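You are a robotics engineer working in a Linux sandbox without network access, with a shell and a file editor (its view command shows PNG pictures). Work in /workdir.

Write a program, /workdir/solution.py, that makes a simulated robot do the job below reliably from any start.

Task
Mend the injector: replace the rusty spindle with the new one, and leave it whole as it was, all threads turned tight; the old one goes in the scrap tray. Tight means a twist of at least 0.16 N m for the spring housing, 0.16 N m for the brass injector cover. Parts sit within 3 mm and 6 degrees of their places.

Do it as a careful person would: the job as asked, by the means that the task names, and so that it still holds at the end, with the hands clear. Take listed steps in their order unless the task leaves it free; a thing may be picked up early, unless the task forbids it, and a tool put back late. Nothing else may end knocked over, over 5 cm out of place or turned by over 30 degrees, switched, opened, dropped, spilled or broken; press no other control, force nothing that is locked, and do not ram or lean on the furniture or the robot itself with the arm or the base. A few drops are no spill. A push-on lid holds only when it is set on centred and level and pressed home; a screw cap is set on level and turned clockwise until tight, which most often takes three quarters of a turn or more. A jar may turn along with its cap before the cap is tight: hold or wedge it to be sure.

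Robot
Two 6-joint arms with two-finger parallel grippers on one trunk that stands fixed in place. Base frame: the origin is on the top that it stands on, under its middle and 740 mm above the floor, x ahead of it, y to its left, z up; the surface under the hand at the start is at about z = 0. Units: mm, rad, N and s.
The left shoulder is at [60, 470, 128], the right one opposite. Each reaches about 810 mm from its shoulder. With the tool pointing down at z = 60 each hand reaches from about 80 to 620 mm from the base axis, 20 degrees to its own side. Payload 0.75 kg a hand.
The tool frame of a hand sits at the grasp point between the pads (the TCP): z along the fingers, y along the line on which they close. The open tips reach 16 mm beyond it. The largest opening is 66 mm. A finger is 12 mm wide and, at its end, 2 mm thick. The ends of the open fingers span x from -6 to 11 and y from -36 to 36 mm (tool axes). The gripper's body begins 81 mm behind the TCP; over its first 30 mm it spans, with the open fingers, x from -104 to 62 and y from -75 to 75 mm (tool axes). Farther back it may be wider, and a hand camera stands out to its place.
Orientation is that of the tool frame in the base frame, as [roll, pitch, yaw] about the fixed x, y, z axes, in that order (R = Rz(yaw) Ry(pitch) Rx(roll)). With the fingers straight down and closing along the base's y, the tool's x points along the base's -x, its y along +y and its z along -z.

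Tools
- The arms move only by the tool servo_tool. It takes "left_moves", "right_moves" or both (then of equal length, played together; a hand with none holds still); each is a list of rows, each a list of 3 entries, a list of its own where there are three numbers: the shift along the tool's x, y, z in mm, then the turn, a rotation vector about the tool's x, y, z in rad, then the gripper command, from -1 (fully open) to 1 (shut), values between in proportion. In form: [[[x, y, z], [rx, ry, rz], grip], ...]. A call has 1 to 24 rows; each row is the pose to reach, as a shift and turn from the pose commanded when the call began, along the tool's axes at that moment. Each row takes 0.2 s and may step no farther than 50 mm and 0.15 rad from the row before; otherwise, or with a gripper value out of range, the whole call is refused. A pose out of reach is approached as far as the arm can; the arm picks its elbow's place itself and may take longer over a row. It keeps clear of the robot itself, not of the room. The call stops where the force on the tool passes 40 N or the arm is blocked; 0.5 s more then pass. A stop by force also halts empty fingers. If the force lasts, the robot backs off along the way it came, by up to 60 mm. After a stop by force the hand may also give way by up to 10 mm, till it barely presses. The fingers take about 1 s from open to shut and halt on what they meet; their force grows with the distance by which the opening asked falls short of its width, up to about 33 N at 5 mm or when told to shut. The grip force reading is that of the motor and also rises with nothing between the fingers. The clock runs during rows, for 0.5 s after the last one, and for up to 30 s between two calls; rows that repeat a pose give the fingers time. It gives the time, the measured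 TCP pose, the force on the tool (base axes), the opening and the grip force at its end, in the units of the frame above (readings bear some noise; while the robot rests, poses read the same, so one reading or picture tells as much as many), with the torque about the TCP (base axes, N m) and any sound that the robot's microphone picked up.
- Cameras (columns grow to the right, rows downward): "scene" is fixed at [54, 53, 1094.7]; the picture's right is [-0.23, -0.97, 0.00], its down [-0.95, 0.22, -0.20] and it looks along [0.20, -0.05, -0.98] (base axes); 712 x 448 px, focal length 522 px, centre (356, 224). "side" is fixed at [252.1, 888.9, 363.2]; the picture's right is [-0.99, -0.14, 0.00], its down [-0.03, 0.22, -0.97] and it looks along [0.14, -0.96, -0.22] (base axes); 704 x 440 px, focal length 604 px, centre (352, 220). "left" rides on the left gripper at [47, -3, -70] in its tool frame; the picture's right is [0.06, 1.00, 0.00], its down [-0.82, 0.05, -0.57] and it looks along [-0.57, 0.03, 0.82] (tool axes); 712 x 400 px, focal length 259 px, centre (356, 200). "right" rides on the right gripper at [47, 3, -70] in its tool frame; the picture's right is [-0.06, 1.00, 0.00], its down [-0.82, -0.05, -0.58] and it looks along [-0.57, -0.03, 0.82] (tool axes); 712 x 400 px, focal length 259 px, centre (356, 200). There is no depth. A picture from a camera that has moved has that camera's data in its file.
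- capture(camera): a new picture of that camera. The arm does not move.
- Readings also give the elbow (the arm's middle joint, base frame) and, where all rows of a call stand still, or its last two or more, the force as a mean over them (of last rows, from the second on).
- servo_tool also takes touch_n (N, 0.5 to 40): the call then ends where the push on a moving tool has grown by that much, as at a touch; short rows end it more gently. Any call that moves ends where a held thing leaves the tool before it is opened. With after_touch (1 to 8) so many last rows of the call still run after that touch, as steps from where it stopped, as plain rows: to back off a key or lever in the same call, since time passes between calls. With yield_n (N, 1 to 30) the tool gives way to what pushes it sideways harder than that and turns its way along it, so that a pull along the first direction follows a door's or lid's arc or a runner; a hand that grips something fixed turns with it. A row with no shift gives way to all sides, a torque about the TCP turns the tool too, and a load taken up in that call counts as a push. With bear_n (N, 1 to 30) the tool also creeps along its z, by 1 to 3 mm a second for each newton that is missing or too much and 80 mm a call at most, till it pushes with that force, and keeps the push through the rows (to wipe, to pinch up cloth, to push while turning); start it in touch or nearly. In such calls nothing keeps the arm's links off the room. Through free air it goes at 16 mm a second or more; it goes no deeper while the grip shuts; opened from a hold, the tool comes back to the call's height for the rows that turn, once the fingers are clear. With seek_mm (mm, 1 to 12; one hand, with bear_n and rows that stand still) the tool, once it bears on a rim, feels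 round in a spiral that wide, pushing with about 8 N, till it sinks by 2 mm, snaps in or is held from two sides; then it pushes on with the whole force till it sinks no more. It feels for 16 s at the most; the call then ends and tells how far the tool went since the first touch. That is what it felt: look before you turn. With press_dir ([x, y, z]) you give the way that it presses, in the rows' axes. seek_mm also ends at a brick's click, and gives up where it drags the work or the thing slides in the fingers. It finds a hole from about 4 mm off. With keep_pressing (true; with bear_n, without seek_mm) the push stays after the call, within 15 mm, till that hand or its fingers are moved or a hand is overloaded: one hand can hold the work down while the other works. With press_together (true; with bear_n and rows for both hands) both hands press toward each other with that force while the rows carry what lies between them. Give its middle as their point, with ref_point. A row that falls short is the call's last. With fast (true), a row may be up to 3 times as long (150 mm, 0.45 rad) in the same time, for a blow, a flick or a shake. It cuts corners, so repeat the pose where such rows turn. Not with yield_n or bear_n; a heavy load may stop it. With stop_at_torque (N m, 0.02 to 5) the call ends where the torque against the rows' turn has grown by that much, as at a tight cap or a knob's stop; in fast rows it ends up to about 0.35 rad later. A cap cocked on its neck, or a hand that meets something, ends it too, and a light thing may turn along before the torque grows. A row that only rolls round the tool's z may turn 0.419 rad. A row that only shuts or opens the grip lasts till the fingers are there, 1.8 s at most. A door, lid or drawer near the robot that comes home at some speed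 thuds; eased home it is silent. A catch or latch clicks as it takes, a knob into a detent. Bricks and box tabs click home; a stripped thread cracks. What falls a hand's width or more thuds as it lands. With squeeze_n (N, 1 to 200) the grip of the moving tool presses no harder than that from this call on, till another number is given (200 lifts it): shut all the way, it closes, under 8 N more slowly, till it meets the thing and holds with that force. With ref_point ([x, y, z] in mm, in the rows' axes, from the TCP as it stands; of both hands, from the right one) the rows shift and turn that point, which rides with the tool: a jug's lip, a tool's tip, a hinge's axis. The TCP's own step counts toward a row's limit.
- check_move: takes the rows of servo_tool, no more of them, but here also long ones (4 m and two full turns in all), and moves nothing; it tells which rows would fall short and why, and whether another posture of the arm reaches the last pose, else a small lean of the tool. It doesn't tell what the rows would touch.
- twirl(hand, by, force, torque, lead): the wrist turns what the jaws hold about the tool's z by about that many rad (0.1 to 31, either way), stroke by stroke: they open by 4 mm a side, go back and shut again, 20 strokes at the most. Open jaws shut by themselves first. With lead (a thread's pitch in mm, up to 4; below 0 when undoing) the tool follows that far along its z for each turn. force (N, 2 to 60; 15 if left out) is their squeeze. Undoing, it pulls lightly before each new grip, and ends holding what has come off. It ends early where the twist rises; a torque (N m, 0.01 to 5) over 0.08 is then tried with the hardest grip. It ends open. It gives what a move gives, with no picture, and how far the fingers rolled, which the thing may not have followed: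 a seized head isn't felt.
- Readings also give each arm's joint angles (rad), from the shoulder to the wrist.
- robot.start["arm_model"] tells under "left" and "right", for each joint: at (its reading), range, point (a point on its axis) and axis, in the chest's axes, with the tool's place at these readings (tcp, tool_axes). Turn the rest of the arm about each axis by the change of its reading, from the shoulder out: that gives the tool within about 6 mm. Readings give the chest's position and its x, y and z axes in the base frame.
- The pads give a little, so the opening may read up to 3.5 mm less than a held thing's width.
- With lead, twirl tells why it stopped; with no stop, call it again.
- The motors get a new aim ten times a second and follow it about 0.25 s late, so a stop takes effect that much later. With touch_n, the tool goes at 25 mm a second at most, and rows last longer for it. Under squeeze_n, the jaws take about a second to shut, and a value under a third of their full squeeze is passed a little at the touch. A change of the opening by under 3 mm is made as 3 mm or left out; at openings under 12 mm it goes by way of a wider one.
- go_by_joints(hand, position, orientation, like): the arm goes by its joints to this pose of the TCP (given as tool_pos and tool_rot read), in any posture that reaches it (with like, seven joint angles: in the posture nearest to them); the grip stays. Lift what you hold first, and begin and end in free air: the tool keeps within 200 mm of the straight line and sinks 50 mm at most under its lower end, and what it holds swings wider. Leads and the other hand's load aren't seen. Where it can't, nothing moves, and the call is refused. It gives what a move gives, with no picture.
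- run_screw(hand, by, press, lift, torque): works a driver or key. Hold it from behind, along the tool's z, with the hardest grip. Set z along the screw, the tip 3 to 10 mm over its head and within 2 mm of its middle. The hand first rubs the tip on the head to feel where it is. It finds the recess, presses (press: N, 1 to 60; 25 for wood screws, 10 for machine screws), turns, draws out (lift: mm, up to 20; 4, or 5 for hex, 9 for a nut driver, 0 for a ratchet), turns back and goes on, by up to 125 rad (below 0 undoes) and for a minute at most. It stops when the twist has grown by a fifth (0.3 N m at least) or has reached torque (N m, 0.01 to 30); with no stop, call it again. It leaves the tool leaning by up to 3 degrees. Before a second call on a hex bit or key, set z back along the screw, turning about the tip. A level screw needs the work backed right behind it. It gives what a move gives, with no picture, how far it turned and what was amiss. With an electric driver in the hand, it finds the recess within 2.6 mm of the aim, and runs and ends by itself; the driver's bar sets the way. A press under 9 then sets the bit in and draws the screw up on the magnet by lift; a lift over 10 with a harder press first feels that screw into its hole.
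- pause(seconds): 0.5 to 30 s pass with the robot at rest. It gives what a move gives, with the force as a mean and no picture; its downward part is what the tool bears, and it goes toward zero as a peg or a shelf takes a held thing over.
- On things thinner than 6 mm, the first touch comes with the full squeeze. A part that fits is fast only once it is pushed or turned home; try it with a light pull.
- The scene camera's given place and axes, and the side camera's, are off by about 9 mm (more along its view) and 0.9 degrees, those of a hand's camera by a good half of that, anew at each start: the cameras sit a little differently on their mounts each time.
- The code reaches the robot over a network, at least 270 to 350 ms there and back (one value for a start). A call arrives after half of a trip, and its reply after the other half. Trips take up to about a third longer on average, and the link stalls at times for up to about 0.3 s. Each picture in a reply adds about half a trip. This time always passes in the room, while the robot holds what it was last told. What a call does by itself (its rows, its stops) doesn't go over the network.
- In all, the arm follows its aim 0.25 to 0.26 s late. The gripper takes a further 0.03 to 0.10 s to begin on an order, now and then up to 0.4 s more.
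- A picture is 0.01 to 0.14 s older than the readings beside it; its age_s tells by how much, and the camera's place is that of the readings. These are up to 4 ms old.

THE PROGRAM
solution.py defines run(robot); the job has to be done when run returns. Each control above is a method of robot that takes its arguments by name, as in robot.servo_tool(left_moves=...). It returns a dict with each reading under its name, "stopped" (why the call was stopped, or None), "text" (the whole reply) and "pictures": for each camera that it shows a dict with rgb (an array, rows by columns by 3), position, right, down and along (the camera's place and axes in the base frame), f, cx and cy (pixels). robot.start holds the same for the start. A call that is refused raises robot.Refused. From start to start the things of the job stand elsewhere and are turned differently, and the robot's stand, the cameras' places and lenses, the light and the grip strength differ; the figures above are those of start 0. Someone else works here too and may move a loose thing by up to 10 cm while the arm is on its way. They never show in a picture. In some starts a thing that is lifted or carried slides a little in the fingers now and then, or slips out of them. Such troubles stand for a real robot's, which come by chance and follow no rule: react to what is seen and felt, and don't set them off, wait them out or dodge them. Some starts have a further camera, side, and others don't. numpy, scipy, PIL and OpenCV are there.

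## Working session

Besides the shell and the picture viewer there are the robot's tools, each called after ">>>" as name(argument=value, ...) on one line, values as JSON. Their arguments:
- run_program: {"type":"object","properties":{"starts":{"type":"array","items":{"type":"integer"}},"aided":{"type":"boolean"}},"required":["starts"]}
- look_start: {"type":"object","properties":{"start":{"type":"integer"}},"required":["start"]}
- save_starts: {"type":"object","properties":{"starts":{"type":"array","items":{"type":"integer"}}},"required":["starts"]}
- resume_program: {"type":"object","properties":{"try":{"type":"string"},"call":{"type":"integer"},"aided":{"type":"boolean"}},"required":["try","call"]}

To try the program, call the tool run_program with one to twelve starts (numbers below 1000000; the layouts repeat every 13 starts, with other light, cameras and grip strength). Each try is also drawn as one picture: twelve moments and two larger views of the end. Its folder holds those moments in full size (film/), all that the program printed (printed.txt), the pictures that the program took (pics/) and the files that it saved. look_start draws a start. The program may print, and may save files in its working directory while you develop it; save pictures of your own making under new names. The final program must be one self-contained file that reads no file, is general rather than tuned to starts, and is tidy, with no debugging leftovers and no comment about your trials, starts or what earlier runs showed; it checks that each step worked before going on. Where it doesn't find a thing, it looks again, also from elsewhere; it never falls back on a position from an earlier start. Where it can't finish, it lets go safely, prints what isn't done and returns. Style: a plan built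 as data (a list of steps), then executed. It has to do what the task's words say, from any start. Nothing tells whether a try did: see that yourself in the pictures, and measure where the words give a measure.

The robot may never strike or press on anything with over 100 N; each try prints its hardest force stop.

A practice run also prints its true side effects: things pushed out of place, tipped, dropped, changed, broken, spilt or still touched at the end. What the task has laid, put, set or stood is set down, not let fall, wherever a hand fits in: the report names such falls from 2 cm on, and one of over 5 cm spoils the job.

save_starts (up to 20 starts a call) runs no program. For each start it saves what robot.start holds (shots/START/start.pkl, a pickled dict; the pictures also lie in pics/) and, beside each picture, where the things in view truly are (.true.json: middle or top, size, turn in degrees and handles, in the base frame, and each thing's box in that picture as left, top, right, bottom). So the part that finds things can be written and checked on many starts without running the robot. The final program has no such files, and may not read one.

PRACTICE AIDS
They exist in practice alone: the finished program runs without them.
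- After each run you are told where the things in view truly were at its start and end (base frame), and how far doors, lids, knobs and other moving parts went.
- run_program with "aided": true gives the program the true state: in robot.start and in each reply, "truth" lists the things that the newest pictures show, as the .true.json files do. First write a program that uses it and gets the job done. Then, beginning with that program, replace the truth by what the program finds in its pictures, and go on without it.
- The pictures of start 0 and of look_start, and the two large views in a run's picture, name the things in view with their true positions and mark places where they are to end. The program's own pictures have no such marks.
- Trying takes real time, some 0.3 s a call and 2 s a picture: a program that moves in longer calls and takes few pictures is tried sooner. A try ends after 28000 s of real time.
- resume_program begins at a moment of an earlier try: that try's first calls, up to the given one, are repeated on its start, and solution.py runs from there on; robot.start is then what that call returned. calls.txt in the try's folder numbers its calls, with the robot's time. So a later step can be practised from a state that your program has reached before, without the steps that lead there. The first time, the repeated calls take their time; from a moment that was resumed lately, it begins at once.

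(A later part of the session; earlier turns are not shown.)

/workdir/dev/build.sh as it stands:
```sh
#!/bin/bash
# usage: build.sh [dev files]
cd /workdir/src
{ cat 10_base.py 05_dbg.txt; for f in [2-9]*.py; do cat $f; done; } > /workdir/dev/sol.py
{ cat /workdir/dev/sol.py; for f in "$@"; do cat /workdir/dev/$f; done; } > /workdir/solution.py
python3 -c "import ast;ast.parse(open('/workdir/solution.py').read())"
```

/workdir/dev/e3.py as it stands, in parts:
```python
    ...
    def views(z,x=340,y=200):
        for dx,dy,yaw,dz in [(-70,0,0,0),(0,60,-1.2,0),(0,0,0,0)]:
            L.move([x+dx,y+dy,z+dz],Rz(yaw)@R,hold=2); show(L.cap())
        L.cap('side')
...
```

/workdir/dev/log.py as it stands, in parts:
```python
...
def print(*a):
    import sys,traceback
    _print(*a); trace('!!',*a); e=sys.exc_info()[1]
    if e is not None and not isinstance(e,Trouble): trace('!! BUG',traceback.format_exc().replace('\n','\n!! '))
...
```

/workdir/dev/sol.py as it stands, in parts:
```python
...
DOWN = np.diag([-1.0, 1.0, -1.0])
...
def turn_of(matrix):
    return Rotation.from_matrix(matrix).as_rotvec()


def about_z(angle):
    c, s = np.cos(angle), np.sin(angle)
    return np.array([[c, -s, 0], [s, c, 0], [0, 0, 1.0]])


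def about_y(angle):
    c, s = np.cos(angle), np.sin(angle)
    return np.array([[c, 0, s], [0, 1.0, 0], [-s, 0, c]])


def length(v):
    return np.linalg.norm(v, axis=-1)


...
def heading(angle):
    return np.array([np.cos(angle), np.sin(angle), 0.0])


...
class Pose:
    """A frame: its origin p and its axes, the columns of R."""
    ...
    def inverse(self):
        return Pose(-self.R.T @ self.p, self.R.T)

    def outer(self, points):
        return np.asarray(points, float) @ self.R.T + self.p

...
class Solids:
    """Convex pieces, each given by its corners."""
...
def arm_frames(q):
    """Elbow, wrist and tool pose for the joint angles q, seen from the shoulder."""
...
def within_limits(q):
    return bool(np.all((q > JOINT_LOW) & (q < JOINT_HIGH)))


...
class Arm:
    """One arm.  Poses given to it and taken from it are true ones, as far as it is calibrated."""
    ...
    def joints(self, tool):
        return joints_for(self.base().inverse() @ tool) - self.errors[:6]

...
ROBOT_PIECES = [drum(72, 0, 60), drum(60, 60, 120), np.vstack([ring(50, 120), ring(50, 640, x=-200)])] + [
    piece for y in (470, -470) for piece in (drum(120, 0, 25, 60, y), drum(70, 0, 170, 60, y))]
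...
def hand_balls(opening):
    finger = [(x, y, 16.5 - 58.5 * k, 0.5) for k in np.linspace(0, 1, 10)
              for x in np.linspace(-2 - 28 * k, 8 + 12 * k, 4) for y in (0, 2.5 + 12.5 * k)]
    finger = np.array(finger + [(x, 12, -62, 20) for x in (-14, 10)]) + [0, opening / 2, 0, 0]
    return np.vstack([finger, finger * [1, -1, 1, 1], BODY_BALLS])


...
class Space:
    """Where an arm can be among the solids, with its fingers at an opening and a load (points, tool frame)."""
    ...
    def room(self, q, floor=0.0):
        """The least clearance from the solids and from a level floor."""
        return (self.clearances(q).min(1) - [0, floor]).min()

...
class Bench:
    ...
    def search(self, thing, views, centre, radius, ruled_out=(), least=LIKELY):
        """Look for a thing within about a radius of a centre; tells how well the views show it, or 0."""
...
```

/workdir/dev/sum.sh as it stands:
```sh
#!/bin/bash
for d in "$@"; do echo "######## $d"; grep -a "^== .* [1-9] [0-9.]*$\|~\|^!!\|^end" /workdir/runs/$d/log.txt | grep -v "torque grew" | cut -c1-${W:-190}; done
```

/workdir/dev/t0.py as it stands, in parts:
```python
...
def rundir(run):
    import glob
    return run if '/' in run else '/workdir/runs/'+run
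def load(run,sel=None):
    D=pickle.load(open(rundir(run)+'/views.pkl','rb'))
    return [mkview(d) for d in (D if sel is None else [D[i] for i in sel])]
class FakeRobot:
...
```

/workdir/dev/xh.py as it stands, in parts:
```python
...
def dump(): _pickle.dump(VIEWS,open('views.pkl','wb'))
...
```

```bash
cd /workdir; W=230 dev/sum.sh 027_start55 027_start59 027_start64 | grep -v "cover \[.*119.0\]\|housing \[.*121.0\]"
```

```text
######## 027_start55
   ~moved 330.80 spring housing [138.0, 149.0, 122.0] -> [138.0, 150.0, 138.0] 3 tool [127.16 141.06 146.67]
   ~DROP bronze spring collar [130.07 207.19 150.78]
   ~reply 394.40 None ['heard: thud']
!! Trouble in the step 'set the collar aside': forced drop
== set the collar aside 1 394.40
   ~moved 592.90 rusty spindle [230.0, -72.0, 20.0] -> [230.0, -63.0, 14.0] 99 tool [214.24 -68.58  36.72]
   ~DROP blue pressure spring [239.37 284.63 136.65]
   ~reply 749.20 None ['heard: thud']
!! Trouble in the step 'fit the spring': forced drop
== fit the spring 1 749.20
!! Trouble in the step 'fit the spring': the hand has no room to place the blue pressure spring
== fit the spring 2 933.30
!! Trouble in the step 'fit the spring': the fingers did not close properly on the blue pressure spring
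== fit the spring 3 1119.30
!! Trouble in the step 'fit the spring': the fingers did not close properly on the blue pressure spring
== fit the spring 4 1205.10
!! Trouble in the step 'fit the spring': the left arm fell short
== fit the spring 5 1271.70
!! Trouble in the step 'fit the spring': the fingers did not close properly on the blue pressure spring
== fit the spring 6 1345.70
!! Trouble in the step 'fit the spring': the left arm fell short
== fit the spring 7 1408.80
!! Trouble in the step 'fit the spring': the fingers did not close properly on the blue pressure spring
== fit the spring 8 1474.90
!! Trouble in the step 'fit the spring': the left arm fell short
== fit the spring 9 1533.70
!! Trouble in the step 'fit the spring': the fingers did not close properly on the blue pressure spring
!! Not done: fit the spring; fit the collar; fit the spring housing; tighten the spring housing; fit the cover; tighten the cover
end 1610.60 1229.21 cpu 303.77 MB 337
######## 027_start59
   ~DROP blue pressure spring [315.37 322.46 155.91]
   ~reply 501.90 None ['heard: thud']
!! Trouble in the step 'set the spring aside': forced drop
== set the spring aside 1 501.90
   ~moved 648.60 rusty spindle [231.0, -24.0, 20.0] -> [237.0, -19.0, 14.0] 99 tool [251.33  -4.06  34.49]
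   ~DROP blue pressure spring [373.08 461.8  132.7 ]
   ~reply 855.80 None ['heard: thud']
!! Trouble in the step 'fit the spring': forced drop
== fit the spring 1 855.80
   ~moved 1044.30 paraffin tin [542.0, 858.0, 60.0] -> [535.0, 834.0, 64.0] 6 tool [492.41 831.46 141.09]
!! Trouble in the step 'fit the spring': the left arm fell short
== fit the spring 2 1044.30
   ~moved 1078.90 paraffin tin [535.0, 833.0, 64.0] -> [559.0, 854.0, 60.0] 0 tool [514.73 826.66 138.14]
   ~force 1078.90 [-13.9, -13.8, 23.5] [514.73 826.66 138.14]
   ~reply 1081.90 stopped in row 8 (left hand): the force on the tool passed its limit at 40 N (the readings are from after the stop); the commanded pose is now the measured one ['stops so far: 1, the hardest at 40 N', 'stopped in
!! Trouble in the step 'fit the spring': the left arm was stopped: stopped in row 8 (left hand): the force on the tool passed its limit at 40 N (the readings are from after the stop); the commanded pose is now the measured one
== fit the spring 3 1081.90
   ~moved 1119.40 paraffin tin [559.0, 853.0, 60.0] -> [536.0, 838.0, 71.0] 23 tool [487.97 831.79 139.52]
   ~moved 1123.80 paraffin tin [536.0, 838.0, 71.0] -> [529.0, 880.0, 43.0] 90 tool [460.05 891.59  86.64]
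!! Trouble in the step 'fit the spring': the blue pressure spring is not where it was
== fit the spring 4 1123.80
   ~moved 1125.90 paraffin tin [529.0, 880.0, 43.0] -> [530.0, 867.0, 43.0] 90 tool [459.95 891.79  86.64]
!! Trouble in the step 'fit the spring': the left arm fell short
== fit the spring 5 1141.10
   ~reply 1144.20 stopped in row 2 (left hand): the arm was blocked (hand on something outside); the commanded pose is now the measured one ['stops so far: 2, the hardest at 40 N', 'stopped in row 2 (left hand): the arm was blocke
!! Trouble in the step 'fit the spring': the left arm was stopped: stopped in row 2 (left hand): the arm was blocked (hand on something outside); the commanded pose is now the measured one
== fit the spring 6 1144.20
!! Trouble in the step 'fit the spring': the left arm fell short
== fit the spring 7 1147.00
   ~reply 1149.90 stopped in row 2 (left hand): the force on the tool passed its limit at 43 N (the readings are from after the stop); the commanded pose is now the measured one ['stops so far: 3, the hardest at 43 N', 'stopped in
!! Trouble in the step 'fit the spring': the left arm was stopped: stopped in row 2 (left hand): the force on the tool passed its limit at 43 N (the readings are from after the stop); the commanded pose is now the measured one
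== fit the spring 8 1149.90
   ~force 1152.70 [-35.4, 13.0, -3.7] [548.28 688.32 183.06]
!! Trouble in the step 'fit the spring': the left arm fell short
== fit the spring 9 1152.70
   ~force 1154.00 [-36.2, 10.7, -3.8] [548.18 688.22 183.06]
   ~reply 1155.60 stopped in row 2 (left hand): the force on the tool passed its limit at 41 N (the readings are from after the stop); the commanded pose is now the measured one ['stops so far: 4, the hardest at 43 N', 'stopped in
!! Trouble in the step 'fit the spring': the left arm was stopped: stopped in row 2 (left hand): the force on the tool passed its limit at 41 N (the readings are from after the stop); the commanded pose is now the measured one
!! Not done: fit the spring; fit the collar; fit the spring housing; tighten the spring housing; fit the cover; tighten the cover
end 1162.50 875.51 cpu 183.73 MB 328
######## 027_start64
   ~DROP blue pressure spring [294.72 226.29 174.17]
   ~reply 595.30 None ['heard: thud']
!! Trouble in the step 'set the spring aside': forced drop
== set the spring aside 1 595.30
   ~moved 722.20 rusty spindle [431.0, -21.0, 16.0] -> [432.0, -16.0, 14.0] 98 tool [439.98   1.37  24.5 ]
   ~reply 807.70 stopped in row 1 (left hand): the held thing left the tool; the commanded pose is now the measured one ['heard: thud', 'stopped in row 1 (left hand): the held thing left the tool; the commanded pose is now the mea
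!! Trouble in the step 'fit the new spindle': the left arm was stopped: stopped in row 1 (left hand): the held thing left the tool; the commanded pose is now the measured one
== fit the new spindle 1 807.70
!! Trouble in the step 'fit the spring': the left arm fell short
== fit the spring 1 1032.50
!! Trouble in the step 'fit the spring': the left arm fell short
== fit the spring 2 1113.80
!! Trouble in the step 'fit the spring': the left arm fell short
== fit the spring 3 1193.40
!! Trouble in the step 'fit the spring': the left arm fell short
== fit the spring 4 1267.80
!! Trouble in the step 'fit the spring': the left arm fell short
== fit the spring 5 1343.60
   ~moved 1424.90 blue pressure spring [368.0, 442.0, 10.0] -> [372.0, 440.0, 10.0] 90 tool [374.15 440.52  19.45]
!! The injector is mended.
end 2219.30 1401.80 cpu 315.14 MB 325
```

```bash
cd /workdir; sed -n '/== fit the spring 1/,/== fit the spring 6/p' runs/027_start55/log.txt | grep -v "^notice" | cut -c1-260
```

```text
== fit the spring 1 749.20
   [view 103]
   [view 104]
   [view 105]
   [view 106]
search blue pressure spring [([261.0, 243.0, 9.0], 0.68, 0.65), ([262.0, 244.0, 9.0], 0.69, 0.66), ([262.0, 244.0, 9.0], 0.69, 0.65)]
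   [view 107]
   [view 108]
   [view 109]
   [view 110]
search blue pressure spring [([261.0, 243.0, 9.0], 0.62, 0.59), ([262.0, 245.0, 9.0], 0.64, 0.61), ([262.0, 245.0, 9.0], 0.64, 0.61)]
relay spring housing left [215.91  28.17   0.  ] [0. 0. 1.] 2.48
   [view 111]
   [view 112]
   [view 113]
refit spring housing [216.79 218.57   0.32] [0.44 0.16 0.29] 0.72 692
  way left 0.25 0.54 [-1.02  0.    2.22  0.13  0.93  0.02]
   [view 114]
refit spring housing [216.53 218.4    0.33] [-0.26 -0.16  0.  ] 0.77 230
   [view 115]
refit spring housing [216.6  218.27   0.47] [ 0.07 -0.13  0.14] 0.75 226
closed spring housing 34.70 | true [86. 81. 32.] tilt 0
   [view 116]
measure spring housing [-1.41 -0.35 47.16] [ 0.09 -1.03  0.  ] [0.79, 0.79, 0.79, 0.79, 0.79, 0.79] 143
bias spring housing [ 0.69 -0.03 -1.25] [-0.68  0.14 -2.01]
   [view 117]
measure spring housing [-1.67 -0.3  48.29] [0.02 0.31 0.  ] [0.8, 0.8, 0.79, 0.8, 0.8, 0.8] 142
   [view 118]
measure spring housing [-1.84 -0.36 48.32] [-0.05 -0.06 -0.  ] [0.78, 0.78, 0.78, 0.78, 0.78, 0.78] 141
down spring housing [ 0.96 -0.4   0.24] | true [  93. -108.   32.] tilt 0
   [view 119]
refit spring housing [215.83  28.34   0.01] [-0.98  0.48  0.01] 0.74 230
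relay blue pressure spring left [245.91 336.47   9.7 ] [0. 1. 0.] 76.19
   [view 120]
   [view 121]
   [view 122]
refit blue pressure spring [267.28 255.88   9.36] [ 0.01  0.15 -0.08] 0.64 603
  way left 12.15 11.51 [-0.88  0.06  2.27  0.21  0.79  2.63]
   [view 123]
refit blue pressure spring [267.32 255.62   9.41] [ 0.04 -0.26  0.05] 0.60 131
   [view 124]
refit blue pressure spring [267.02 255.64   9.42] [-0.3   0.01  0.  ] 0.60 136
closed blue pressure spring 24.60 | true [131. 110.  10.] tilt 92
   [view 125]
swung 0.50 0.35 (0.52, 0.65, 6)
measure blue pressure spring [ 4.95 12.67  6.52] [ -5.85 -34.34  -2.15] [0.65, 0.5, 0.53, 0.51, 0.5, 0.54] 161
bias blue pressure spring [ 1.45 -0.12 -2.63] [ 1.    0.1  -3.06]
   [view 126]
measure blue pressure spring [ 3.09 13.34  9.13] [-0.34  0.07  0.51] [0.6, 0.6, 0.58, 0.59, 0.58, 0.51] 100
!! Trouble in the step 'fit the spring': the hand has no room to place the blue pressure spring
== fit the spring 2 933.30
   [view 127]
swung 0.53 0.37 (0.41, 0.58, 0)
measure blue pressure spring [ 2.67 14.   11.4 ] [-1.17  0.02 -0.49] [0.53, 0.53, 0.53, 0.48, 0.55, 0.56] 89
down blue pressure spring [-0.74  0.49 -1.84] | true [111. 211.  11.] tilt 97
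   [view 128]
refit blue pressure spring [234.36 354.37   9.7 ] [-0.66 -0.1  -0.  ] 0.72 203
relay blue pressure spring left [235.91 366.47   9.7 ] [0. 1. 0.] 53.44
   [view 129]
   [view 130]
   [view 131]
refit blue pressure spring [235.05 353.1    8.33] [ 0.69 -1.27 -1.37] 0.68 600
  way left 6.00 6.43 [-0.6  -0.2   2.58  0.15  0.68 -0.07]
   [view 132]
refit blue pressure spring [234.82 353.29   8.31] [-0.23  0.19 -0.01] 0.76 199
   [view 133]
refit blue pressure spring [235.4  353.24   8.33] [ 0.58 -0.06  0.02] 0.76 198
closed blue pressure spring 18.30 | true [111. 209.  10.] tilt 90
   [view 134]
measure blue pressure spring [-11.22  -0.52  12.34] [-0.03  5.79 -0.43] [0.85, 0.85, 0.76, 0.85, 0.85, 0.85] 133
bias blue pressure spring [-0.06  0.    0.11] [-1.97 -0.89 -0.92]
   [view 135]
measure blue pressure spring [-11.15  -0.43  12.68] [-0.07  0.66 -0.43] [0.86, 0.86, 0.86, 0.86, 0.86, 0.86] 132
   [view 136]
measure blue pressure spring [-11.21  -0.41  14.21] [-0.09  2.55 -0.7 ] [0.74, 0.74, 0.75, 0.74, 0.75, 0.73] 136
down blue pressure spring [ 0.28 -0.52  0.49] | true [100. 241.  11.] tilt 95
   [view 137]
refit blue pressure spring [232.86 366.48   9.69] [-3.21  0.53 -0.01] 0.76 199
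relay blue pressure spring left [245.91 348.17   0.  ] [0. 0. 1.] 26.55
   [view 138]
   [view 139]
   [view 140]
refit blue pressure spring [233.84 365.44   8.41] [ 0.98 -1.04 -1.28] 0.67 598
  way left 3.60 6.45 [ 0.24 -0.1   2.73 -0.76  0.9  -0.66]
   [view 141]
refit blue pressure spring [234.95 367.74   8.37] [ 1.1   2.3  -0.04] 0.69 198
   [view 142]
refit blue pressure spring [235.02 367.86   8.34] [ 0.08  0.12 -0.03] 0.68 198
closed blue pressure spring 0.00 | true [ 98. 241.  10.] tilt 90
!! Trouble in the step 'fit the spring': the fingers did not close properly on the blue pressure spring
== fit the spring 3 1119.30
relay blue pressure spring left [245.91 348.17   0.  ] [0. 0. 1.] 31.41
   [view 143]
   [view 144]
   [view 145]
refit blue pressure spring [233.56 365.59   8.01] [-1.46 -2.27 -0.33] 0.68 599
  way left 3.60 10.59 [ 0.24 -0.1   2.73 -0.75  0.9  -0.66]
   [view 146]
refit blue pressure spring [235.18 367.6    7.95] [ 1.62  2.01 -0.05] 0.70 198
   [view 147]
refit blue pressure spring [234.94 367.42   7.92] [-0.25 -0.18 -0.03] 0.65 198
closed blue pressure spring 0.00 | true [ 98. 241.  10.] tilt 90
!! Trouble in the step 'fit the spring': the fingers did not close properly on the blue pressure spring
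== fit the spring 4 1205.10
relay blue pressure spring left [245.91 348.17   0.  ] [0. 0. 1.] 33.67
   [view 148]
   [view 149]
   [view 150]
refit blue pressure spring [233.52 365.8    8.01] [-1.42 -1.63  0.08] 0.66 598
  way left 5.77 11.39 [ 0.33 -0.01  2.72 -0.83  1.    2.66]
   [view 151]
refit blue pressure spring [234.27 365.01   8.07] [ 0.76 -0.79  0.07] 0.81 198
!! Trouble in the step 'fit the spring': the left arm fell short
== fit the spring 5 1271.70
relay blue pressure spring left [245.91 348.17   0.  ] [0. 0. 1.] 37.11
   [view 152]
   [view 153]
   [view 154]
refit blue pressure spring [233.69 365.49   7.88] [-0.59  0.49 -0.19] 0.65 598
  way left 3.60 16.65 [ 0.23 -0.11  2.73 -0.76  0.9  -0.67]
   [view 155]
refit blue pressure spring [235.67 366.04   7.91] [1.99 0.55 0.03] 0.65 198
   [view 156]
refit blue pressure spring [235.33 367.55   7.87] [-0.35  1.5  -0.04] 0.62 199
closed blue pressure spring 0.00 | true [ 98. 241.  10.] tilt 90
!! Trouble in the step 'fit the spring': the fingers did not close properly on the blue pressure spring
== fit the spring 6 1345.70
```

```bash
cd /workdir/dev; cat t0.py; cat > t26.py <<'EOF'
from t0 import *
D=pickle.load(open(rundir(sys.argv[1])+'/views.pkl','rb'))
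for i in map(int,sys.argv[2:]):
    d=D[i]; print(i,d['clock'],d['side'],'q',d['q'],'tool',d['tool'][0],'axis',d['tool'][1][:,2],'y',d['tool'][1][:,1],'w',d['w'])
EOF
python3 t26.py 027_start55 132 133 141 142 146 147 151 155 156; sed -n '/== fit the spring 0/,/== fit the collar/p' ../runs/027_start64/log.txt | grep -v "^notice" | cut -c1-200 | head -120
```

```text
import sys,pickle,time,numpy as np,cv2
sys.path.insert(0,'/workdir/dev')
from sol import *
import sol
class A: pass
THINGS={t.name:t for t in (STAND,TRAY,BLOCK,LEAFLET,COVER,HOUSING,COLLAR,SPRING,RUSTY_SPINDLE,NEW_SPINDLE)}
def mkview(d):
    rgb=d['rgb'] if d['rgb'].ndim==3 else cv2.imdecode(d['rgb'],1)
    v=View(dict(rgb=rgb,f=d['f'],cx=rgb.shape[1]/2,cy=rgb.shape[0]/2),Pose(*d['cam']))
    v.tool=Pose(*d['tool']); v.hide_fingers(d['w']); v.tag=d['tag']; v.truth=d['truth']; v.w=d['w']; v.q=d['q']; v.d=d
    v.arm=A(); v.arm.wood=d.get('wood'); v.poses={THINGS[n]:Pose(*p) for n,p in (d.get('poses') or {}).items()}
    return v
def rundir(run):
    import glob
    return run if '/' in run else '/workdir/runs/'+run
def load(run,sel=None):
    D=pickle.load(open(rundir(run)+'/views.pkl','rb'))
    return [mkview(d) for d in (D if sel is None else [D[i] for i in sel])]
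class FakeRobot:
    def __init__(s): s.start=pickle.load(open('/workdir/shots/0/start.pkl','rb'))
def jobat(v):
    j=Job(FakeRobot()); j.arm=[a for a in j.arms if a.side==v.d['side']][0]
    j.arm.errors=v.d['errors']; j.arm.wood=v.d['wood']; j.arm.q=v.q; j.poses=dict(v.poses); j.arm.width=j.arm.opening=v.w
    if v.d['held']: j.part=THINGS[v.d['held'][0]]; j.grip=Grip(Pose(*v.d["held"][1:]),np.array(j.part.pads[0]),v.w+1,v.w+15,0); j.first_hold=j.grip.hold; j.bias=np.zeros(3)
    return j
NOTHING=Solids([drum(1,-900,-890)])
def crop(view,items,centre,half=60,sc=4,flip=True):
    c=np.round(view.project(np.array(centre,float))).astype(int)
    M=np.array([[sc,0,-(c[0]-half)*sc],[0,sc,-(c[1]-half)*sc]],float)
    im=cv2.warpAffine(view.rgb[...,::-1].copy(),M,(int(2*half*sc),int(2*half*sc)),flags=cv2.INTER_CUBIC)
    for k,(s,p) in enumerate(items):
        _,px,_=traced(getattr(s,'shape',s),p,view,NOTHING)
        for u in px@M[:,:2].T+M[:,2]: cv2.circle(im,(int(round(u[0])),int(round(u[1]))),1,[(0,255,0),(255,0,255),(255,255,0),(0,0,255)][k%4],-1)
    return im[::-1,::-1].copy() if flip else im
def whole(view,overlay=True):
    im=view.rgb[...,::-1].copy()
    P=dict(view.poses)
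    if view.d.get('held'): P[THINGS[view.d['held'][0]]]=view.tool@Pose(*view.d['held'][1:])
    if overlay:
        for t,p in P.items():
            S=Solids([drum(1,-900,-890)]+[pp.outer(c) for tt,pp in P.items() if tt is not t for c in tt.pieces])
            for u in traced(t.shape,p,view,S)[1][::2]: im[int(round(u[1])),int(round(u[0]))]=(0,255,0)
    return im[::-1,::-1].copy()
def sheet(ims,cols,out='/workdir/m0.png'):
    ims=list(ims)
    while len(ims)%cols: ims.append(np.zeros_like(ims[0]))
    cv2.imwrite(out,np.vstack([np.hstack(ims[i:i+cols]) for i in range(0,len(ims),cols)]))
def label(im,t):
    cv2.putText(im,str(t),(4,14),0,0.45,(0,255,255),1); return im
132 1021.7 left q [-0.59 -0.27  2.55  0.15  0.77 -0.08] tool [247.05 346.77  41.21] axis [ 0.09 -0.05 -0.99] y [0.51 0.86 0.  ] w 33.5
133 1025.2 left q [-0.6  -0.2   2.58  0.15  0.68 -0.09] tool [243.89 346.11  20.32] axis [ 0.08 -0.05 -1.  ] y [0.51 0.86 0.  ] w 33.5
141 1100.0 left q [ 0.23 -0.24  2.71 -0.69  1.01 -0.82] tool [232.5  385.39  44.47] axis [ 0.02 -0.63 -0.78] y [-1.   -0.04  0.  ] w 33.0
142 1110.2 left q [ 0.23 -0.24  2.71 -0.69  1.01 -0.82] tool [231.11 384.97  43.43] axis [ 0.02 -0.63 -0.78] y [-1.   -0.04  0.01] w 33.0
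146 1186.2 left q [ 0.23 -0.24  2.71 -0.67  1.01 -0.83] tool [229.67 385.35  43.11] axis [ 0.   -0.62 -0.78] y [-1.   -0.03  0.02] w 33.5
147 1195.8 left q [ 0.22 -0.24  2.71 -0.67  1.01 -0.83] tool [228.1  384.76  41.96] axis [ 0.   -0.62 -0.78] y [-1.   -0.03  0.02] w 33.5
151 1262.9 left q [ 0.32 -0.19  2.7  -0.75  1.13  2.46] tool [231.9  382.35  54.26] axis [ 0.01 -0.73 -0.69] y [ 1.    0.02 -0.01] w 33.0
155 1327.6 left q [ 0.23 -0.25  2.71 -0.67  1.01 -0.82] tool [230.46 385.97  43.99] axis [ 0.01 -0.62 -0.78] y [-1.   -0.03  0.  ] w 33.0
156 1336.6 left q [ 0.23 -0.25  2.71 -0.68  1.01 -0.82] tool [229.26 385.66  42.95] axis [ 0.01 -0.62 -0.78] y [-1.   -0.03  0.01] w 33.0
== fit the spring 0 967.70
relay blue pressure spring left [372.88 437.67   0.  ] [0. 0. 1.] 26.44
   [view 115]
   [view 116]
   [view 117]
refit blue pressure spring [179.95 264.09   8.43] [ 0.17 -0.23 -1.14] 0.69 599
  way left 4.95 8.98 [-0.75 -0.25  2.78 -0.98  0.44 -1.5 ]
   [view 118]
refit blue pressure spring [179.4  264.07   8.45] [-0.54 -0.01  0.02] 0.68 134
!! Trouble in the step 'fit the spring': the left arm fell short
== fit the spring 1 1032.50
relay blue pressure spring left [372.88 437.67   0.  ] [0. 0. 1.] 31.89
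   [view 119]
   [view 120]
   [view 121]
refit blue pressure spring [180.03 264.04   8.13] [ 0.63 -0.03 -0.32] 0.64 599
  way left 4.95 13.11 [-0.74 -0.25  2.78 -1.04  0.44 -1.43]
   [view 122]
refit blue pressure spring [179.49 263.97   8.16] [-0.54 -0.08  0.03] 0.71 133
!! Trouble in the step 'fit the spring': the left arm fell short
== fit the spring 2 1113.80
relay blue pressure spring left [372.88 437.67   0.  ] [0. 0. 1.] 36.03
   [view 123]
   [view 124]
   [view 125]
refit blue pressure spring [180.02 264.02   7.87] [ 0.53  0.06 -0.29] 0.66 599
  way left 4.95 17.16 [-0.74 -0.25  2.78 -1.05  0.45 -1.41]
   [view 126]
refit blue pressure spring [179.55 263.99   7.92] [-0.47 -0.03  0.04] 0.67 136
!! Trouble in the step 'fit the spring': the left arm fell short
== fit the spring 3 1193.40
relay blue pressure spring left [372.88 437.67   0.  ] [0. 0. 1.] 40.12
   [view 127]
   [view 128]
   [view 129]
refit blue pressure spring [179.81 263.89   7.73] [ 0.26 -0.1  -0.19] 0.65 598
  way left 4.95 21.29 [-0.73 -0.25  2.79 -1.08  0.44 -1.39]
   [view 130]
refit blue pressure spring [179.35 263.77   7.76] [-0.46 -0.12  0.03] 0.68 135
!! Trouble in the step 'fit the spring': the left arm fell short
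== fit the spring 4 1267.80
relay blue pressure spring left [372.88 437.67   0.  ] [0. 0. 1.] 44.24
   [view 131]
   [view 132]
   [view 133]
refit blue pressure spring [180.05 264.03   8.17] [0.7  0.26 0.41] 0.66 599
  way left 4.95 25.05 [-0.73 -0.25  2.79 -1.07  0.45 -1.4 ]
   [view 134]
refit blue pressure spring [179.08 264.14   8.19] [-0.97  0.11  0.03] 0.66 134
!! Trouble in the step 'fit the spring': the left arm fell short
== fit the spring 5 1343.60
relay blue pressure spring left [367.03 427.53   9.7 ] [0.5  0.87 0.  ] 62.03
   [view 135]
   [view 136]
   [view 137]
refit blue pressure spring [180.04 264.02   7.94] [ 0.96 -0.11 -0.25] 0.65 599
  way left 5.41 16.69 [-0.95 -0.2   2.6  -0.25  0.56  0.77]
   [view 138]
refit blue pressure spring [180.27 263.44   7.93] [ 0.23 -0.59 -0.01] 0.75 199
   [view 139]
refit blue pressure spring [180.04 262.95   7.99] [-0.23 -0.49  0.06] 0.69 198
closed blue pressure spring 18.50 | true [-164.   53.   10.] tilt 90
   [view 140]
measure blue pressure spring [-10.49   0.67  13.62] [-0.04  4.71 -0.16] [0.72, 0.72, 0.62, 0.72, 0.72, 0.72] 135
bias blue pressure spring [-0.16  0.01  0.28] [-1.37 -0.01 -0.41]
   [view 141]
measure blue pressure spring [-10.51   0.7   13.29] [ 0.08 -0.71  0.27] [0.78, 0.78, 0.78, 0.78, 0.77, 0.78] 135
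   [view 142]
measure blue pressure spring [-10.98   0.75  13.82] [-0.02 -0.53 -0.07] [0.8, 0.8, 0.8, 0.76, 0.8, 0.8] 137
down blue pressure spring [ 0.25  0.02 -0.51] | true [ 28. 242.  10.] tilt 90
   ~moved 1424.90 blue pressure spring [368.0, 442.0, 10.0] -> [372.0, 440.0, 10.0] 90 tool [374.15 440.52  19.45]
   [view 143]
refit blue pressure spring [368.13 428.07   9.66] [ 0.85  0.52 -0.04] 0.75 199
relay blue pressure spring left [372.88 437.67   0.  ] [0. 0. 1.] 21.70
   [view 144]
   [view 145]
   [view 146]
refit blue pressure spring [367.85 427.9    9.59] [-0.28 -0.16 -0.07] 0.68 601
  way left 3.60 5.44 [ 0.22  0.42  1.92 -0.47  1.37 -0.59]
   [view 147]
refit blue pressure spring [368.58 429.13   9.56] [ 0.74  1.23 -0.04] 0.75 198
   [view 148]
refit blue pressure spring [367.72 427.11   9.52] [-0.87 -2.02 -0.03] 0.60 198
closed blue pressure spring 18.10 | true [ 28. 242.  10.] tilt 90
   [view 149]
measure blue pressure spring [13.05  0.77 18.31] [ 0.15  0.14 -0.19] [0.67, 0.67, 0.67, 0.66, 0.67, 0.67] 150
bias blue pressure spring [ 0.16 -0.01 -0.31] [ 0.13  1.42 -0.35]
   [view 150]
measure blue pressure spring [12.72  0.93 17.84] [-0.39 -3.16  0.47] [0.67, 0.67, 0.65, 0.67, 0.69, 0.62] 142
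   [view 151]
measure blue pressure spring [12.97  1.12 18.75] [ 0.1   3.81 -0.15] [0.73, 0.73, 0.72, 0.73, 0.73, 0.68] 162
down blue pressure spring [0.51 0.47 0.73] | true [ 29. 243.  13.] tilt 4
   [view 152]
refit blue pressure spring [373.35 438.21   0.  ] [0. 0. 0.] 0.00 0
   [view 153]
   [view 154]
   [view 155]
refit blue pressure spring [372.73 440.38   1.05] [-0.62  2.18  1.05] 0.91 590
   [view 156]
   [view 157]
   [view 158]
refit blue pressure spring [372.73 440.24   1.24] [-0.   -0.15  0.2 ] 0.91 589
  way left 3.45 2.71 [-0.12  0.28  1.96  0.06  1.22  0.09]
   [view 159]
refit blue pressure spring [372.69 440.2    1.23] [-0.03 -0.03 -0.02] 0.85 190
   [view 160]
refit blue pressure spring [372.48 440.46   1.2 ] [-0.22  0.26 -0.03] 0.82 190
closed blue pressure spring 18.10 | true [ 28. 243.  13.] tilt 0
   [view 161]
measure blue pressure spring [-2.32  0.92 25.02] [-0.3   1.75 -0.09] [0.8, 0.8, 0.79, 0.8, 0.8, 0.8] 154
bias blue pressure spring [-0.98  0.04  1.82] [-2.08  1.29  1.19]
   [view 162]
measure blue pressure spring [-1.81  1.1  23.95] [-1.07 -0.61 -0.29] [0.79, 0.79, 0.66, 0.79, 0.79, 0.79] 152
   [view 163]
measure blue pressure spring [-1.95  1.1  23.24] [ 1.09 -1.84  0.25] [0.78, 0.73, 0.78, 0.73, 0.76, 0.73] 161
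   [view 164]
measure blue pressure spring [-1.95  1.22 23.15] [-0.4  -0.01 -0.13] [0.76, 0.76, 0.76, 0.73, 0.73, 0.76] 160
aligned blue pressure spring [ 0.18 -0.27 37.24] | true [  1.   0. 155.] tilt 1
  want 132.00 [  1.17  -0.54 134.12]
  want 122.00 [  1.46  -1.02 124.17]
```

```bash
cd /workdir/dev; cat > t27.py <<'EOF'
from t0 import *
import glob
Q=[]
for f in sorted(glob.glob('/workdir/runs/02*/views.pkl')):
    for d in pickle.load(open(f,'rb')): Q.append(d['q'])
Q=np.array(Q); np.save('/tmp/Q.npy',Q); print(len(Q),Q.min(0),Q.max(0))
H=Q[Q[:,2]>2.62]; H=np.unique(H.round(1),axis=0); print(len(H)); print(Q[np.argsort(-Q[:,2])[:40]])
S=FakeRobot().start; print(S['arm_model']['left'])
EOF
python3 t27.py; cat k0.py | head -40; ls ../runs | head -30 | tr '\n' ' '
```

```text
11535 [-1.34 -1.22  0.35 -2.4   0.3  -2.98] [1.34 1.   2.87 1.77 2.14 2.98]
55
[[-0.52  0.08  2.87 -2.39  1.39 -0.11]
 [-0.51 -0.15  2.86 -2.33  1.24 -0.31]
 [-0.48  0.11  2.85 -2.31  1.42 -0.1 ]
 [-0.54 -0.11  2.85 -2.31  1.1  -0.28]
 [-0.57 -0.13  2.85 -2.4   1.13 -0.26]
 [-0.48 -0.17  2.84 -2.25  1.23 -0.34]
 [-0.54 -0.26  2.84 -2.29  1.04 -0.41]
 [-0.51 -0.16  2.83 -2.22  1.04 -0.37]
 [-0.56 -0.36  2.81 -2.18  0.88 -0.56]
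 [-0.49 -0.36  2.77 -2.02  0.92 -0.66]
 [-0.5  -0.49  2.77 -2.15  0.99 -0.69]
 [-0.47 -0.49  2.76 -2.09  1.01 -0.7 ]
 [-0.54 -0.53  2.75 -2.    0.79 -0.81]
 [-0.5  -0.49  2.75 -2.05  0.92 -0.76]
 [-0.73 -0.44  2.73 -0.72  0.6  -1.81]
 [-0.74 -0.44  2.73 -0.7   0.6  -1.83]
 [-0.73 -0.44  2.72 -0.71  0.61 -1.82]
 [-0.75 -0.42  2.72 -0.69  0.58 -1.85]
 [-0.73 -0.42  2.72 -0.7   0.61 -1.82]
 [ 0.23 -0.25  2.71 -0.68  1.01 -0.82]
 [ 0.22 -0.24  2.71 -0.67  1.01 -0.83]
 [ 0.23 -0.24  2.71 -0.69  1.01 -0.82]
 [ 0.23 -0.25  2.71 -0.67  1.01 -0.82]
 [ 0.23 -0.24  2.71 -0.69  1.01 -0.82]
 [ 0.25 -0.24  2.71 -0.68  1.01 -0.81]
 [ 0.23 -0.24  2.71 -0.67  1.01 -0.83]
 [ 0.24 -0.23  2.7  -0.67  1.01 -0.82]
 [ 0.25 -0.24  2.7  -0.68  1.02 -0.81]
 [-0.12 -1.03  2.7  -0.57  0.67  0.69]
 [ 0.24 -0.24  2.7  -0.67  1.02 -0.82]
 [ 0.92 -0.98  2.7  -0.96  1.39  1.61]
 [ 0.32 -0.19  2.7  -0.75  1.13  2.46]
 [-0.75 -0.67  2.69  0.03  0.99  0.6 ]
 [-1.05 -0.59  2.69 -0.    0.96  0.86]
 [-1.05 -0.59  2.69  0.    0.96  0.86]
 [-0.75 -0.65  2.69  0.03  0.99  0.62]
 [-0.43 -0.47  2.69 -1.81  0.96 -0.91]
 [ 0.33 -0.17  2.69 -0.75  1.14  2.46]
 [-0.68 -1.05  2.68 -0.13  0.6   0.16]
 [-0.52 -1.07  2.68 -0.39  0.66  0.41]]
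{'at': [0.20682, -0.15708, 0.0, 1.45473, -0.00087, 1.85406, 0.20438], 'range': [[-3.05433, 3.05433], [-1.81514, 1.22173], [0.0, 0.0], [0.03491, 3.10669], [-3.05433, 3.05433], [-1.8326, 2.19911], [-3.05433, 3.05433]], 'point': [[60.0, 470.0, -48.0], [60.0, 470.0, 0.0], [60.0, 470.0, 0.0], [71.7, 467.6, 305.7], [260.1, 428.0, 359.6], [354.4, 408.2, 386.5], [353.4, 408.6, 281.8]], 'axis': [[0.0, 0.0, -1.0], [0.2053, 0.9787, 0.0], [0.0, 0.0, 0.0], [0.2053, 0.9787, 0.0], [-0.9424, 0.1977, -0.2696], [0.2051, 0.9787, 0.0009], [0.0099, -0.003, 0.9999]], 'slides': [False, False, False, False, False, False, False], 'tcp': [352.5, 408.8, 186.8], 'tool_axes': [[-1.0, 0.0013, 0.0091], [0.0013, 1.0, 0.003], [-0.0091, 0.003, -1.0]]}
import pickle,numpy as np
from scipy.spatial.transform import Rotation as Rot
np.set_printoptions(suppress=True,linewidth=200,precision=2)
def zero_model(m):
    J=[0,1,3,4,5,6]
    pts=[np.array(m['point'][j]) for j in J]; ax=[np.array(m['axis'][j]) for j in J]; at=[m['at'][j] for j in J]
    ax=[a/np.linalg.norm(a) for a in ax]
    tcp=np.array(m['tcp']); R=np.array(m['tool_axes']).T
    for j in range(6):
        Q=Rot.from_rotvec(-ax[j]*at[j]).as_matrix()
        for k in range(j+1,6): pts[k]=pts[j]+Q@(pts[k]-pts[j]); ax[k]=Q@ax[k]
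        tcp=pts[j]+Q@(tcp-pts[j]); R=Q@R
    return np.array(pts),np.array(ax),tcp,R
if __name__=='__main__':
  for s in (0,5):
    d=pickle.load(open(f'../shots/{s}/start.pkl','rb'))
    for side in('left','right'):
        p,a,t,R=zero_model(d['arm_model'][side]); print(side,p.tolist().__repr__()[:0],p.ravel(),'\n',a.ravel(),'\n',t,R.ravel())
002_start7 003_start0 004_start0 005_start0 006_start0 007_start0 008_start0 008_start1 009_start0 009_start12 009_start13 009_start6 010_start0 010_start12 011_start0 012_start1 012_start10 012_start11 012_start12 012_start2 012_start3 012_start4 012_start5 012_start6 012_start7 012_start8 012_start9 013_start0 014_start0 015_start0 
```

```bash
cd /workdir/dev; cat > probe3.py <<'EOF'

def run(robot):
    arm=Arm(robot,'left'); rng=np.random.default_rng(1); out=[]
    origin=arm_frames(arm.q)[2].inverse()
    sp=Space(arm,Solids(ROBOT_PIECES),40)
    while len(out)<700:
        r=rng.uniform(90,330); a=rng.uniform(-1.3,0.4); z=rng.uniform(10,120)
        R=about_z(rng.uniform(0,6.28))@about_y(rng.uniform(0,1.3)*(rng.random()<0.85))@DOWN@about_z(np.pi*rng.integers(2)+rng.normal()*0.1)
        q=arm.joints(Pose(np.r_[arm.shoulder[:2]+r*heading(a)[:2],z],R))
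        if not within_limits(q) or q[2]<2.45 or sp.room(q)<0: continue
        k=np.r_[np.linspace(0,0.7,9)[1:],np.linspace(0.7,1,17)[1:]]
        path=arm.q+k[:,None]*(q-arm.q)
        poses=[origin@arm_frames(p)[2] for p in path]
        rows=[[p.p.tolist(),turn_of(p.R).tolist(),0.0] for p in poses]
        try: t=robot.check_move(left_moves=rows)['text']
        except Exception as e: t='REFUSED %s'%e
        out.append((path,t))
        if len(out)<12: print(q,t)
    _pickle.dump(out,open('probe.pkl','wb'))
EOF
./build.sh probe3.py
```

```text
(no output)
```

>>> run_program(starts=[0], aided=true)

```text
start 0: the program ran to its end; ended at 220 s after 700 calls; force stops 0; side effects: none; picture: runs/028_start0/film.png
truly, at the start (base frame, mm): new spindle middle [286.0, 129.0, 38.0], turned 158.0 degrees; brass injector cover middle [340.0, 200.0, 114.0], turned -90.0 degrees; scrap tray top [430.0, -20.0, 4.0], turned -90.0 degrees; leaflet middle [664.0, 179.0, 133.0], turned -107.0 degrees
truly, at the end (base frame, mm): new spindle middle [286.0, 129.0, 38.0], turned 158.0 degrees; brass injector cover middle [340.0, 200.0, 114.0], turned -90.0 degrees; scrap tray top [430.0, -20.0, 4.0], turned -90.0 degrees; leaflet middle [664.0, 179.0, 133.0], turned -107.0 degrees
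[-0.77 -0.46  2.68 -0.42  0.81 -1.64] every row is in reach
[-0.74 -0.56  2.49 -0.3   1.01  0.99] every row is in reach
[ 0.05 -0.24  2.57 -0.45  0.4  -2.33] every row is in reach
[ 0.85 -0.14  2.66 -1.11  1.18 -0.55] every row is in reach
[ 0.25 -0.08  2.69 -0.78  1.04  2.48] left hand would fall short: row 23, 24 (row 23: the arm would meet the robot's body; short by 6.0 mm and 0.017 rad; no clear posture reaches the last pose from here; it does with the tool turned by [0.0, 0.192, -0.175] rad about the base axes)
[-0.75 -0.23  2.52  1.17  0.67 -1.84] every row is in reach
[-0.46 -0.35  2.48 -0.71  1.22 -1.04] every row is in reach
[-0.93 -0.73  2.74 -0.24  0.86  0.89] every row is in reach
[-1.1  -0.47  2.54 -0.1   1.09  1.77] every row is in reach
[-0.38 -0.26  2.56  0.    0.84  0.93] every row is in reach
[ 0.05 -0.66  2.78 -0.8   0.96  1.69] every row is in reach
```

```bash
cd /workdir/dev; ls ../runs/028_start0; cat > t28.py <<'EOF'
from t0 import *
import re,collections
P=pickle.load(open('/workdir/runs/028_start0/probe.pkl','rb'))
C=collections.Counter(re.sub(r'[-\d., \[\]]+',' ',t)[:110] for _,t in P)
for k,v in C.most_common(): print(v,k)
ok=[];bad=[]
for path,t in P:
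    m=re.search(r'fall short: row (\d+)',t)
    if m:
        k=int(m.group(1))-1; bad.append(path[k]); ok+=list(path[8:k])
    elif 'every row' in t: ok+=list(path[8:])
ok=np.array(ok);bad=np.array(bad); np.savez('/tmp/sc.npz',ok=ok,bad=bad)
print(len(ok),len(bad)); print(bad[np.argsort(bad[:,2])][:50])
EOF
python3 t28.py
```

```text
calls.txt
film
film.png
pics
printed.txt
probe.pkl
solution.py
588 every row is in reach
90 left hand would fall short: row (row : the arm would meet the robot's body; short by mm and rad; no clear post
20 left hand would fall short: row (row : joint at its end ( is at the shoulder); short by mm and rad; another po
2 left hand would fall short: row (row : joint at its end ( is at the shoulder); short by mm and rad; no clear p
10810 112
[[-0.8  -0.13  2.31 -0.14  1.51  2.41]
 [-0.81 -0.4   2.33 -0.11  1.5   2.38]
 [-0.82  0.02  2.34  0.27  1.61 -2.51]
 [ 0.94 -0.02  2.36 -0.33  1.61 -0.18]
 [-0.35  0.1   2.37  0.13  1.48  0.1 ]
 [-1.1  -0.39  2.37  0.08  1.06  2.05]
 [-0.39 -0.1   2.39  0.22  1.58  0.05]
 [ 0.16  0.05  2.39 -0.31  1.55 -0.2 ]
 [-0.88 -0.71  2.4   0.    1.45  2.33]
 [-0.62  0.03  2.4  -0.28  1.44  2.57]
 [-0.94 -0.2   2.41  0.24  1.47 -2.45]
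 [-0.81 -0.33  2.42 -0.06  1.17  2.36]
 [ 0.19 -0.09  2.43  0.01  1.51  0.04]
 [ 0.27 -0.17  2.43 -0.08  1.45  2.72]
 [-1.   -0.22  2.43  0.    0.93  2.15]
 [-0.82 -0.2   2.43  0.29  1.52  0.3 ]
 [-0.26  0.1   2.43 -0.43  1.46 -0.45]
 [-0.59 -0.3   2.44 -0.07  1.18  2.62]
 [ 0.52 -0.27  2.44 -0.18  1.48  2.49]
 [-0.93 -0.27  2.44 -0.14  1.51 -0.16]
 [-0.75 -0.13  2.44  0.26  1.43 -2.65]
 [-0.6  -0.13  2.44 -0.19  1.2   2.69]
 [-1.07 -0.13  2.45  0.33  1.45 -2.42]
 [-0.81  0.18  2.45  0.56  1.59 -2.57]
 [ 0.33  0.14  2.45 -0.53  1.58  2.83]
 [ 0.54  0.03  2.45 -0.48  1.6  -0.24]
 [-0.66 -0.36  2.45 -0.28  1.59  2.59]
 [-0.29 -0.23  2.45 -0.16  1.57 -0.25]
 [ 0.09 -0.08  2.46  0.05  1.43  0.05]
 [ 0.98 -0.06  2.46 -0.43  1.44  2.47]
 [-0.2  -0.15  2.46 -0.43  1.51  2.67]
 [-0.7  -0.5   2.46  0.    1.18  2.47]
 [-0.71 -0.34  2.46  0.18  1.39 -2.48]
 [ 0.12  0.05  2.47 -0.45  1.65 -0.43]
 [ 0.83 -0.21  2.47 -0.33  1.41 -0.31]
 [-0.8  -0.18  2.47 -0.03  0.89  2.42]
 [-0.78  0.01  2.47  0.38  1.31 -2.71]
 [-0.33 -0.19  2.47 -0.12  1.17  2.91]
 [-0.67  0.16  2.48  0.47  1.33 -2.9 ]
 [-0.03 -0.27  2.48  0.24  1.36  0.66]
 [-0.14 -0.22  2.48 -0.2   1.38 -0.21]
 [-0.99  0.14  2.48  0.51  1.67 -2.58]
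 [-1.18 -0.6   2.48  0.    1.26  1.96]
 [-0.78 -0.03  2.48  0.49  1.61  0.32]
 [-1.12 -0.37  2.49 -0.01  1.44 -0.02]
 [-1.13 -0.19  2.49  0.    0.84  2.06]
 [-0.72 -0.02  2.49 -0.41  1.26  2.7 ]
 [-0.25 -0.23  2.49  0.01  1.36  0.21]
 [-0.42 -0.43  2.51  0.19  1.44 -2.73]
 [ 1.13 -0.1   2.51 -0.56  1.47 -0.51]]
```

```bash
cd /workdir/dev; cat > t28.py <<'EOF'
from t0 import *
import re,collections
P=pickle.load(open('/workdir/runs/028_start0/probe.pkl','rb'))
print([ (p[-1],t) for p,t in P if 'joint' in t][:3])
ok=[];bad=[]
for path,t in P:
    m=re.search(r'fall short: row (\d+)',t)
    if m and 'body' in t:
        k=int(m.group(1))-1; bad.append(path[k]); ok+=list(path[8:k])
    elif 'every row' in t: ok+=list(path[8:])
ok=np.array(ok);bad=np.array(bad)
B=hand_balls(40); B=B[B[:,3]>1]
def seg(c,a,b):
    t=np.clip((c-a)@(b-a)/((b-a)@(b-a)),0,1); return length(c-a-t[:,None]*(b-a)),t
def cl(q):
    e,w,t=arm_frames(q); c=t.outer(B[:,:3])
    R=about_z(q[0])@about_y(q[1])
    d,u=seg(c,np.zeros(3),R@[0,0,300.]); d=d-B[:,3]; k=d.argmin(); return d[k],k,u[k]
co=np.array([cl(q) for q in ok]); cb=np.array([cl(q) for q in bad])
print(np.percentile(co[:,0],[0,0.1,0.5,1,2,5,10]),np.percentile(cb[:,0],[0,10,50,80,90,100]))
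for q,c in sorted(zip(bad.tolist(),cb.tolist()),key=lambda x:-x[1][0])[:25]: print(np.array(q),np.array(c),B[int(c[1])],arm_frames(np.array(q))[2].p)
for q in ([0.23,-0.24,2.71,-0.69,1.01,-0.82],[-0.75,-0.25,2.78,-0.98,0.44,-1.5],[-0.73,-0.44,2.73,-0.72,0.6,-1.81]): print(cl(np.array(q)))
Q=np.load('/tmp/Q.npy'); c=np.array([cl(q) for q in Q]); print(np.percentile(c[:,0],[0,0.1,0.5,1,2,5,10]))
EOF
python3 t28.py
```

```text
[(array([-0.61, -0.31,  2.49, -0.07,  1.14,  2.79]), 'left hand would fall short: row 21, 22, 23, 24 (row 21: joint 6 at its end (1 is at the shoulder); short by 2.0 mm and 0.663 rad; another posture of the arm reaches the last pose)'), (array([-0.62, -0.13,  2.5 , -0.2 ,  1.16,  2.86]), 'left hand would fall short: row 21, 22, 23, 24 (row 21: joint 6 at its end (1 is at the shoulder); short by 2.0 mm and 0.663 rad; another posture of the arm reaches the last pose)'), (array([-1.05, -0.22,  2.49,  0.  ,  0.88,  2.3 ]), 'left hand would fall short: row 21, 22, 23, 24 (row 21: joint 6 at its end (1 is at the shoulder); short by 3.0 mm and 1.047 rad; another posture of the arm reaches the last pose)')]
[ 51.09  72.01  79.94  84.17  89.76  98.79 107.94] [ 69.89  77.38  94.47 113.78 120.61 138.13]
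[ 0.94 -0.02  2.36 -0.33  1.61 -0.18] [138.13   1.     0.01] [ 10.  32. -62.  20.] [130.15  68.53 -38.68]
[-0.35  0.1   2.37  0.13  1.48  0.1 ] [136.85  14.     0.1 ] [ 48.   0. -86.  24.] [133.4  -20.82 -79.26]
[-0.82  0.02  2.34  0.27  1.61 -2.51] [135.1    8.     0.17] [-20.  64. -92.  20.] [129.77 -61.68 -43.3 ]
[ 0.16  0.05  2.39 -0.31  1.55 -0.2 ] [132.46   1.     0.  ] [ 10.  32. -62.  20.] [132.61 -41.41 -57.28]
[-0.39 -0.1   2.39  0.22  1.58  0.05] [129.6   14.     0.14] [ 48.   0. -86.  24.] [133.46  -7.79 -39.35]
[-0.62  0.03  2.4  -0.28  1.44  2.57] [127.39   4.     0.08] [-20. -64. -92.  20.] [  78.89 -122.59  -73.06]
[-0.82 -0.2   2.43  0.29  1.52  0.3 ] [122.37   3.     0.  ] [ 10. -32. -62.  20.] [128.34 -53.99 -34.81]
[-0.26  0.1   2.43 -0.43  1.46 -0.45] [121.09  13.     0.06] [ 20.  64. -92.  20.] [ 101.21 -113.07  -74.86]
[-0.75 -0.13  2.44  0.26  1.43 -2.65] [120.89   8.     0.06] [-20.  64. -92.  20.] [133.   -54.67 -56.99]
[-0.94 -0.2   2.41  0.24  1.47 -2.45] [120.58   8.     0.1 ] [-20.  64. -92.  20.] [119.85 -83.26 -39.64]
[-0.93 -0.27  2.44 -0.14  1.51 -0.16] [118.31  14.     0.09] [ 48.   0. -86.  24.] [  51.32 -116.81  -33.71]
[-0.14 -0.22  2.48 -0.2   1.38 -0.21] [118.03  14.     0.04] [ 48.   0. -86.  24.] [124.82 -57.42 -57.39]
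[ 0.19 -0.09  2.43  0.01  1.51  0.04] [117.75  14.     0.09] [ 48.   0. -86.  24.] [116.79  25.43 -55.14]
[ 0.83 -0.21  2.47 -0.33  1.41 -0.31] [117.61  13.     0.01] [ 20.  64. -92.  20.] [138.21  56.01 -48.61]
[-0.78  0.01  2.47  0.38  1.31 -2.71] [117.37   8.     0.  ] [-20.  64. -92.  20.] [147.31 -45.7  -87.69]
[ 0.52 -0.27  2.44 -0.18  1.48  2.49] [116.03   2.     0.  ] [-14. -32. -62.  20.] [132.38  33.78 -35.42]
[-0.72 -0.02  2.49 -0.41  1.26  2.7 ] [114.82   4.     0.  ] [-20. -64. -92.  20.] [  56.59 -149.79  -89.99]
[ 0.33  0.14  2.45 -0.53  1.58  2.83] [113.82   4.     0.08] [-20. -64. -92.  20.] [137.47 -58.79 -56.94]
[ 0.54  0.03  2.45 -0.48  1.6  -0.24] [113.77  13.     0.07] [ 20.  64. -92.  20.] [141.99 -22.74 -42.39]
[-0.67  0.16  2.48  0.47  1.33 -2.9 ] [113.36  18.     0.24] [ -95.   15. -125.   30.] [ 151.5    -7.44 -101.07]
[-0.71 -0.34  2.46  0.18  1.39 -2.48] [112.86   8.     0.06] [-20.  64. -92.  20.] [129.54 -65.58 -38.11]
[-1.07 -0.13  2.45  0.33  1.45 -2.42] [112.83   8.     0.09] [-20.  64. -92.  20.] [119.89 -85.46 -53.16]
[ 0.27 -0.17  2.43 -0.08  1.45  2.72] [112.8   17.     0.27] [ -95.  -15. -125.   30.] [132.54  20.39 -52.89]
[ 0.09 -0.08  2.46  0.05  1.43  0.05] [112.27  14.     0.06] [ 48.   0. -86.  24.] [116.83  21.13 -68.87]
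[-0.81  0.18  2.45  0.56  1.59 -2.57] [112.21   8.     0.13] [-20.  64. -92.  20.] [153.14  -7.67 -57.2 ]
(np.float64(83.36684510689447), np.int64(8), np.float64(0.0))
(np.float64(84.9626828305811), np.int64(20), np.float64(0.0))
(np.float64(80.2146327072557), np.int64(18), np.float64(0.0))
[ 73.81  82.94  97.78 108.24 119.88 151.24 195.61]
```

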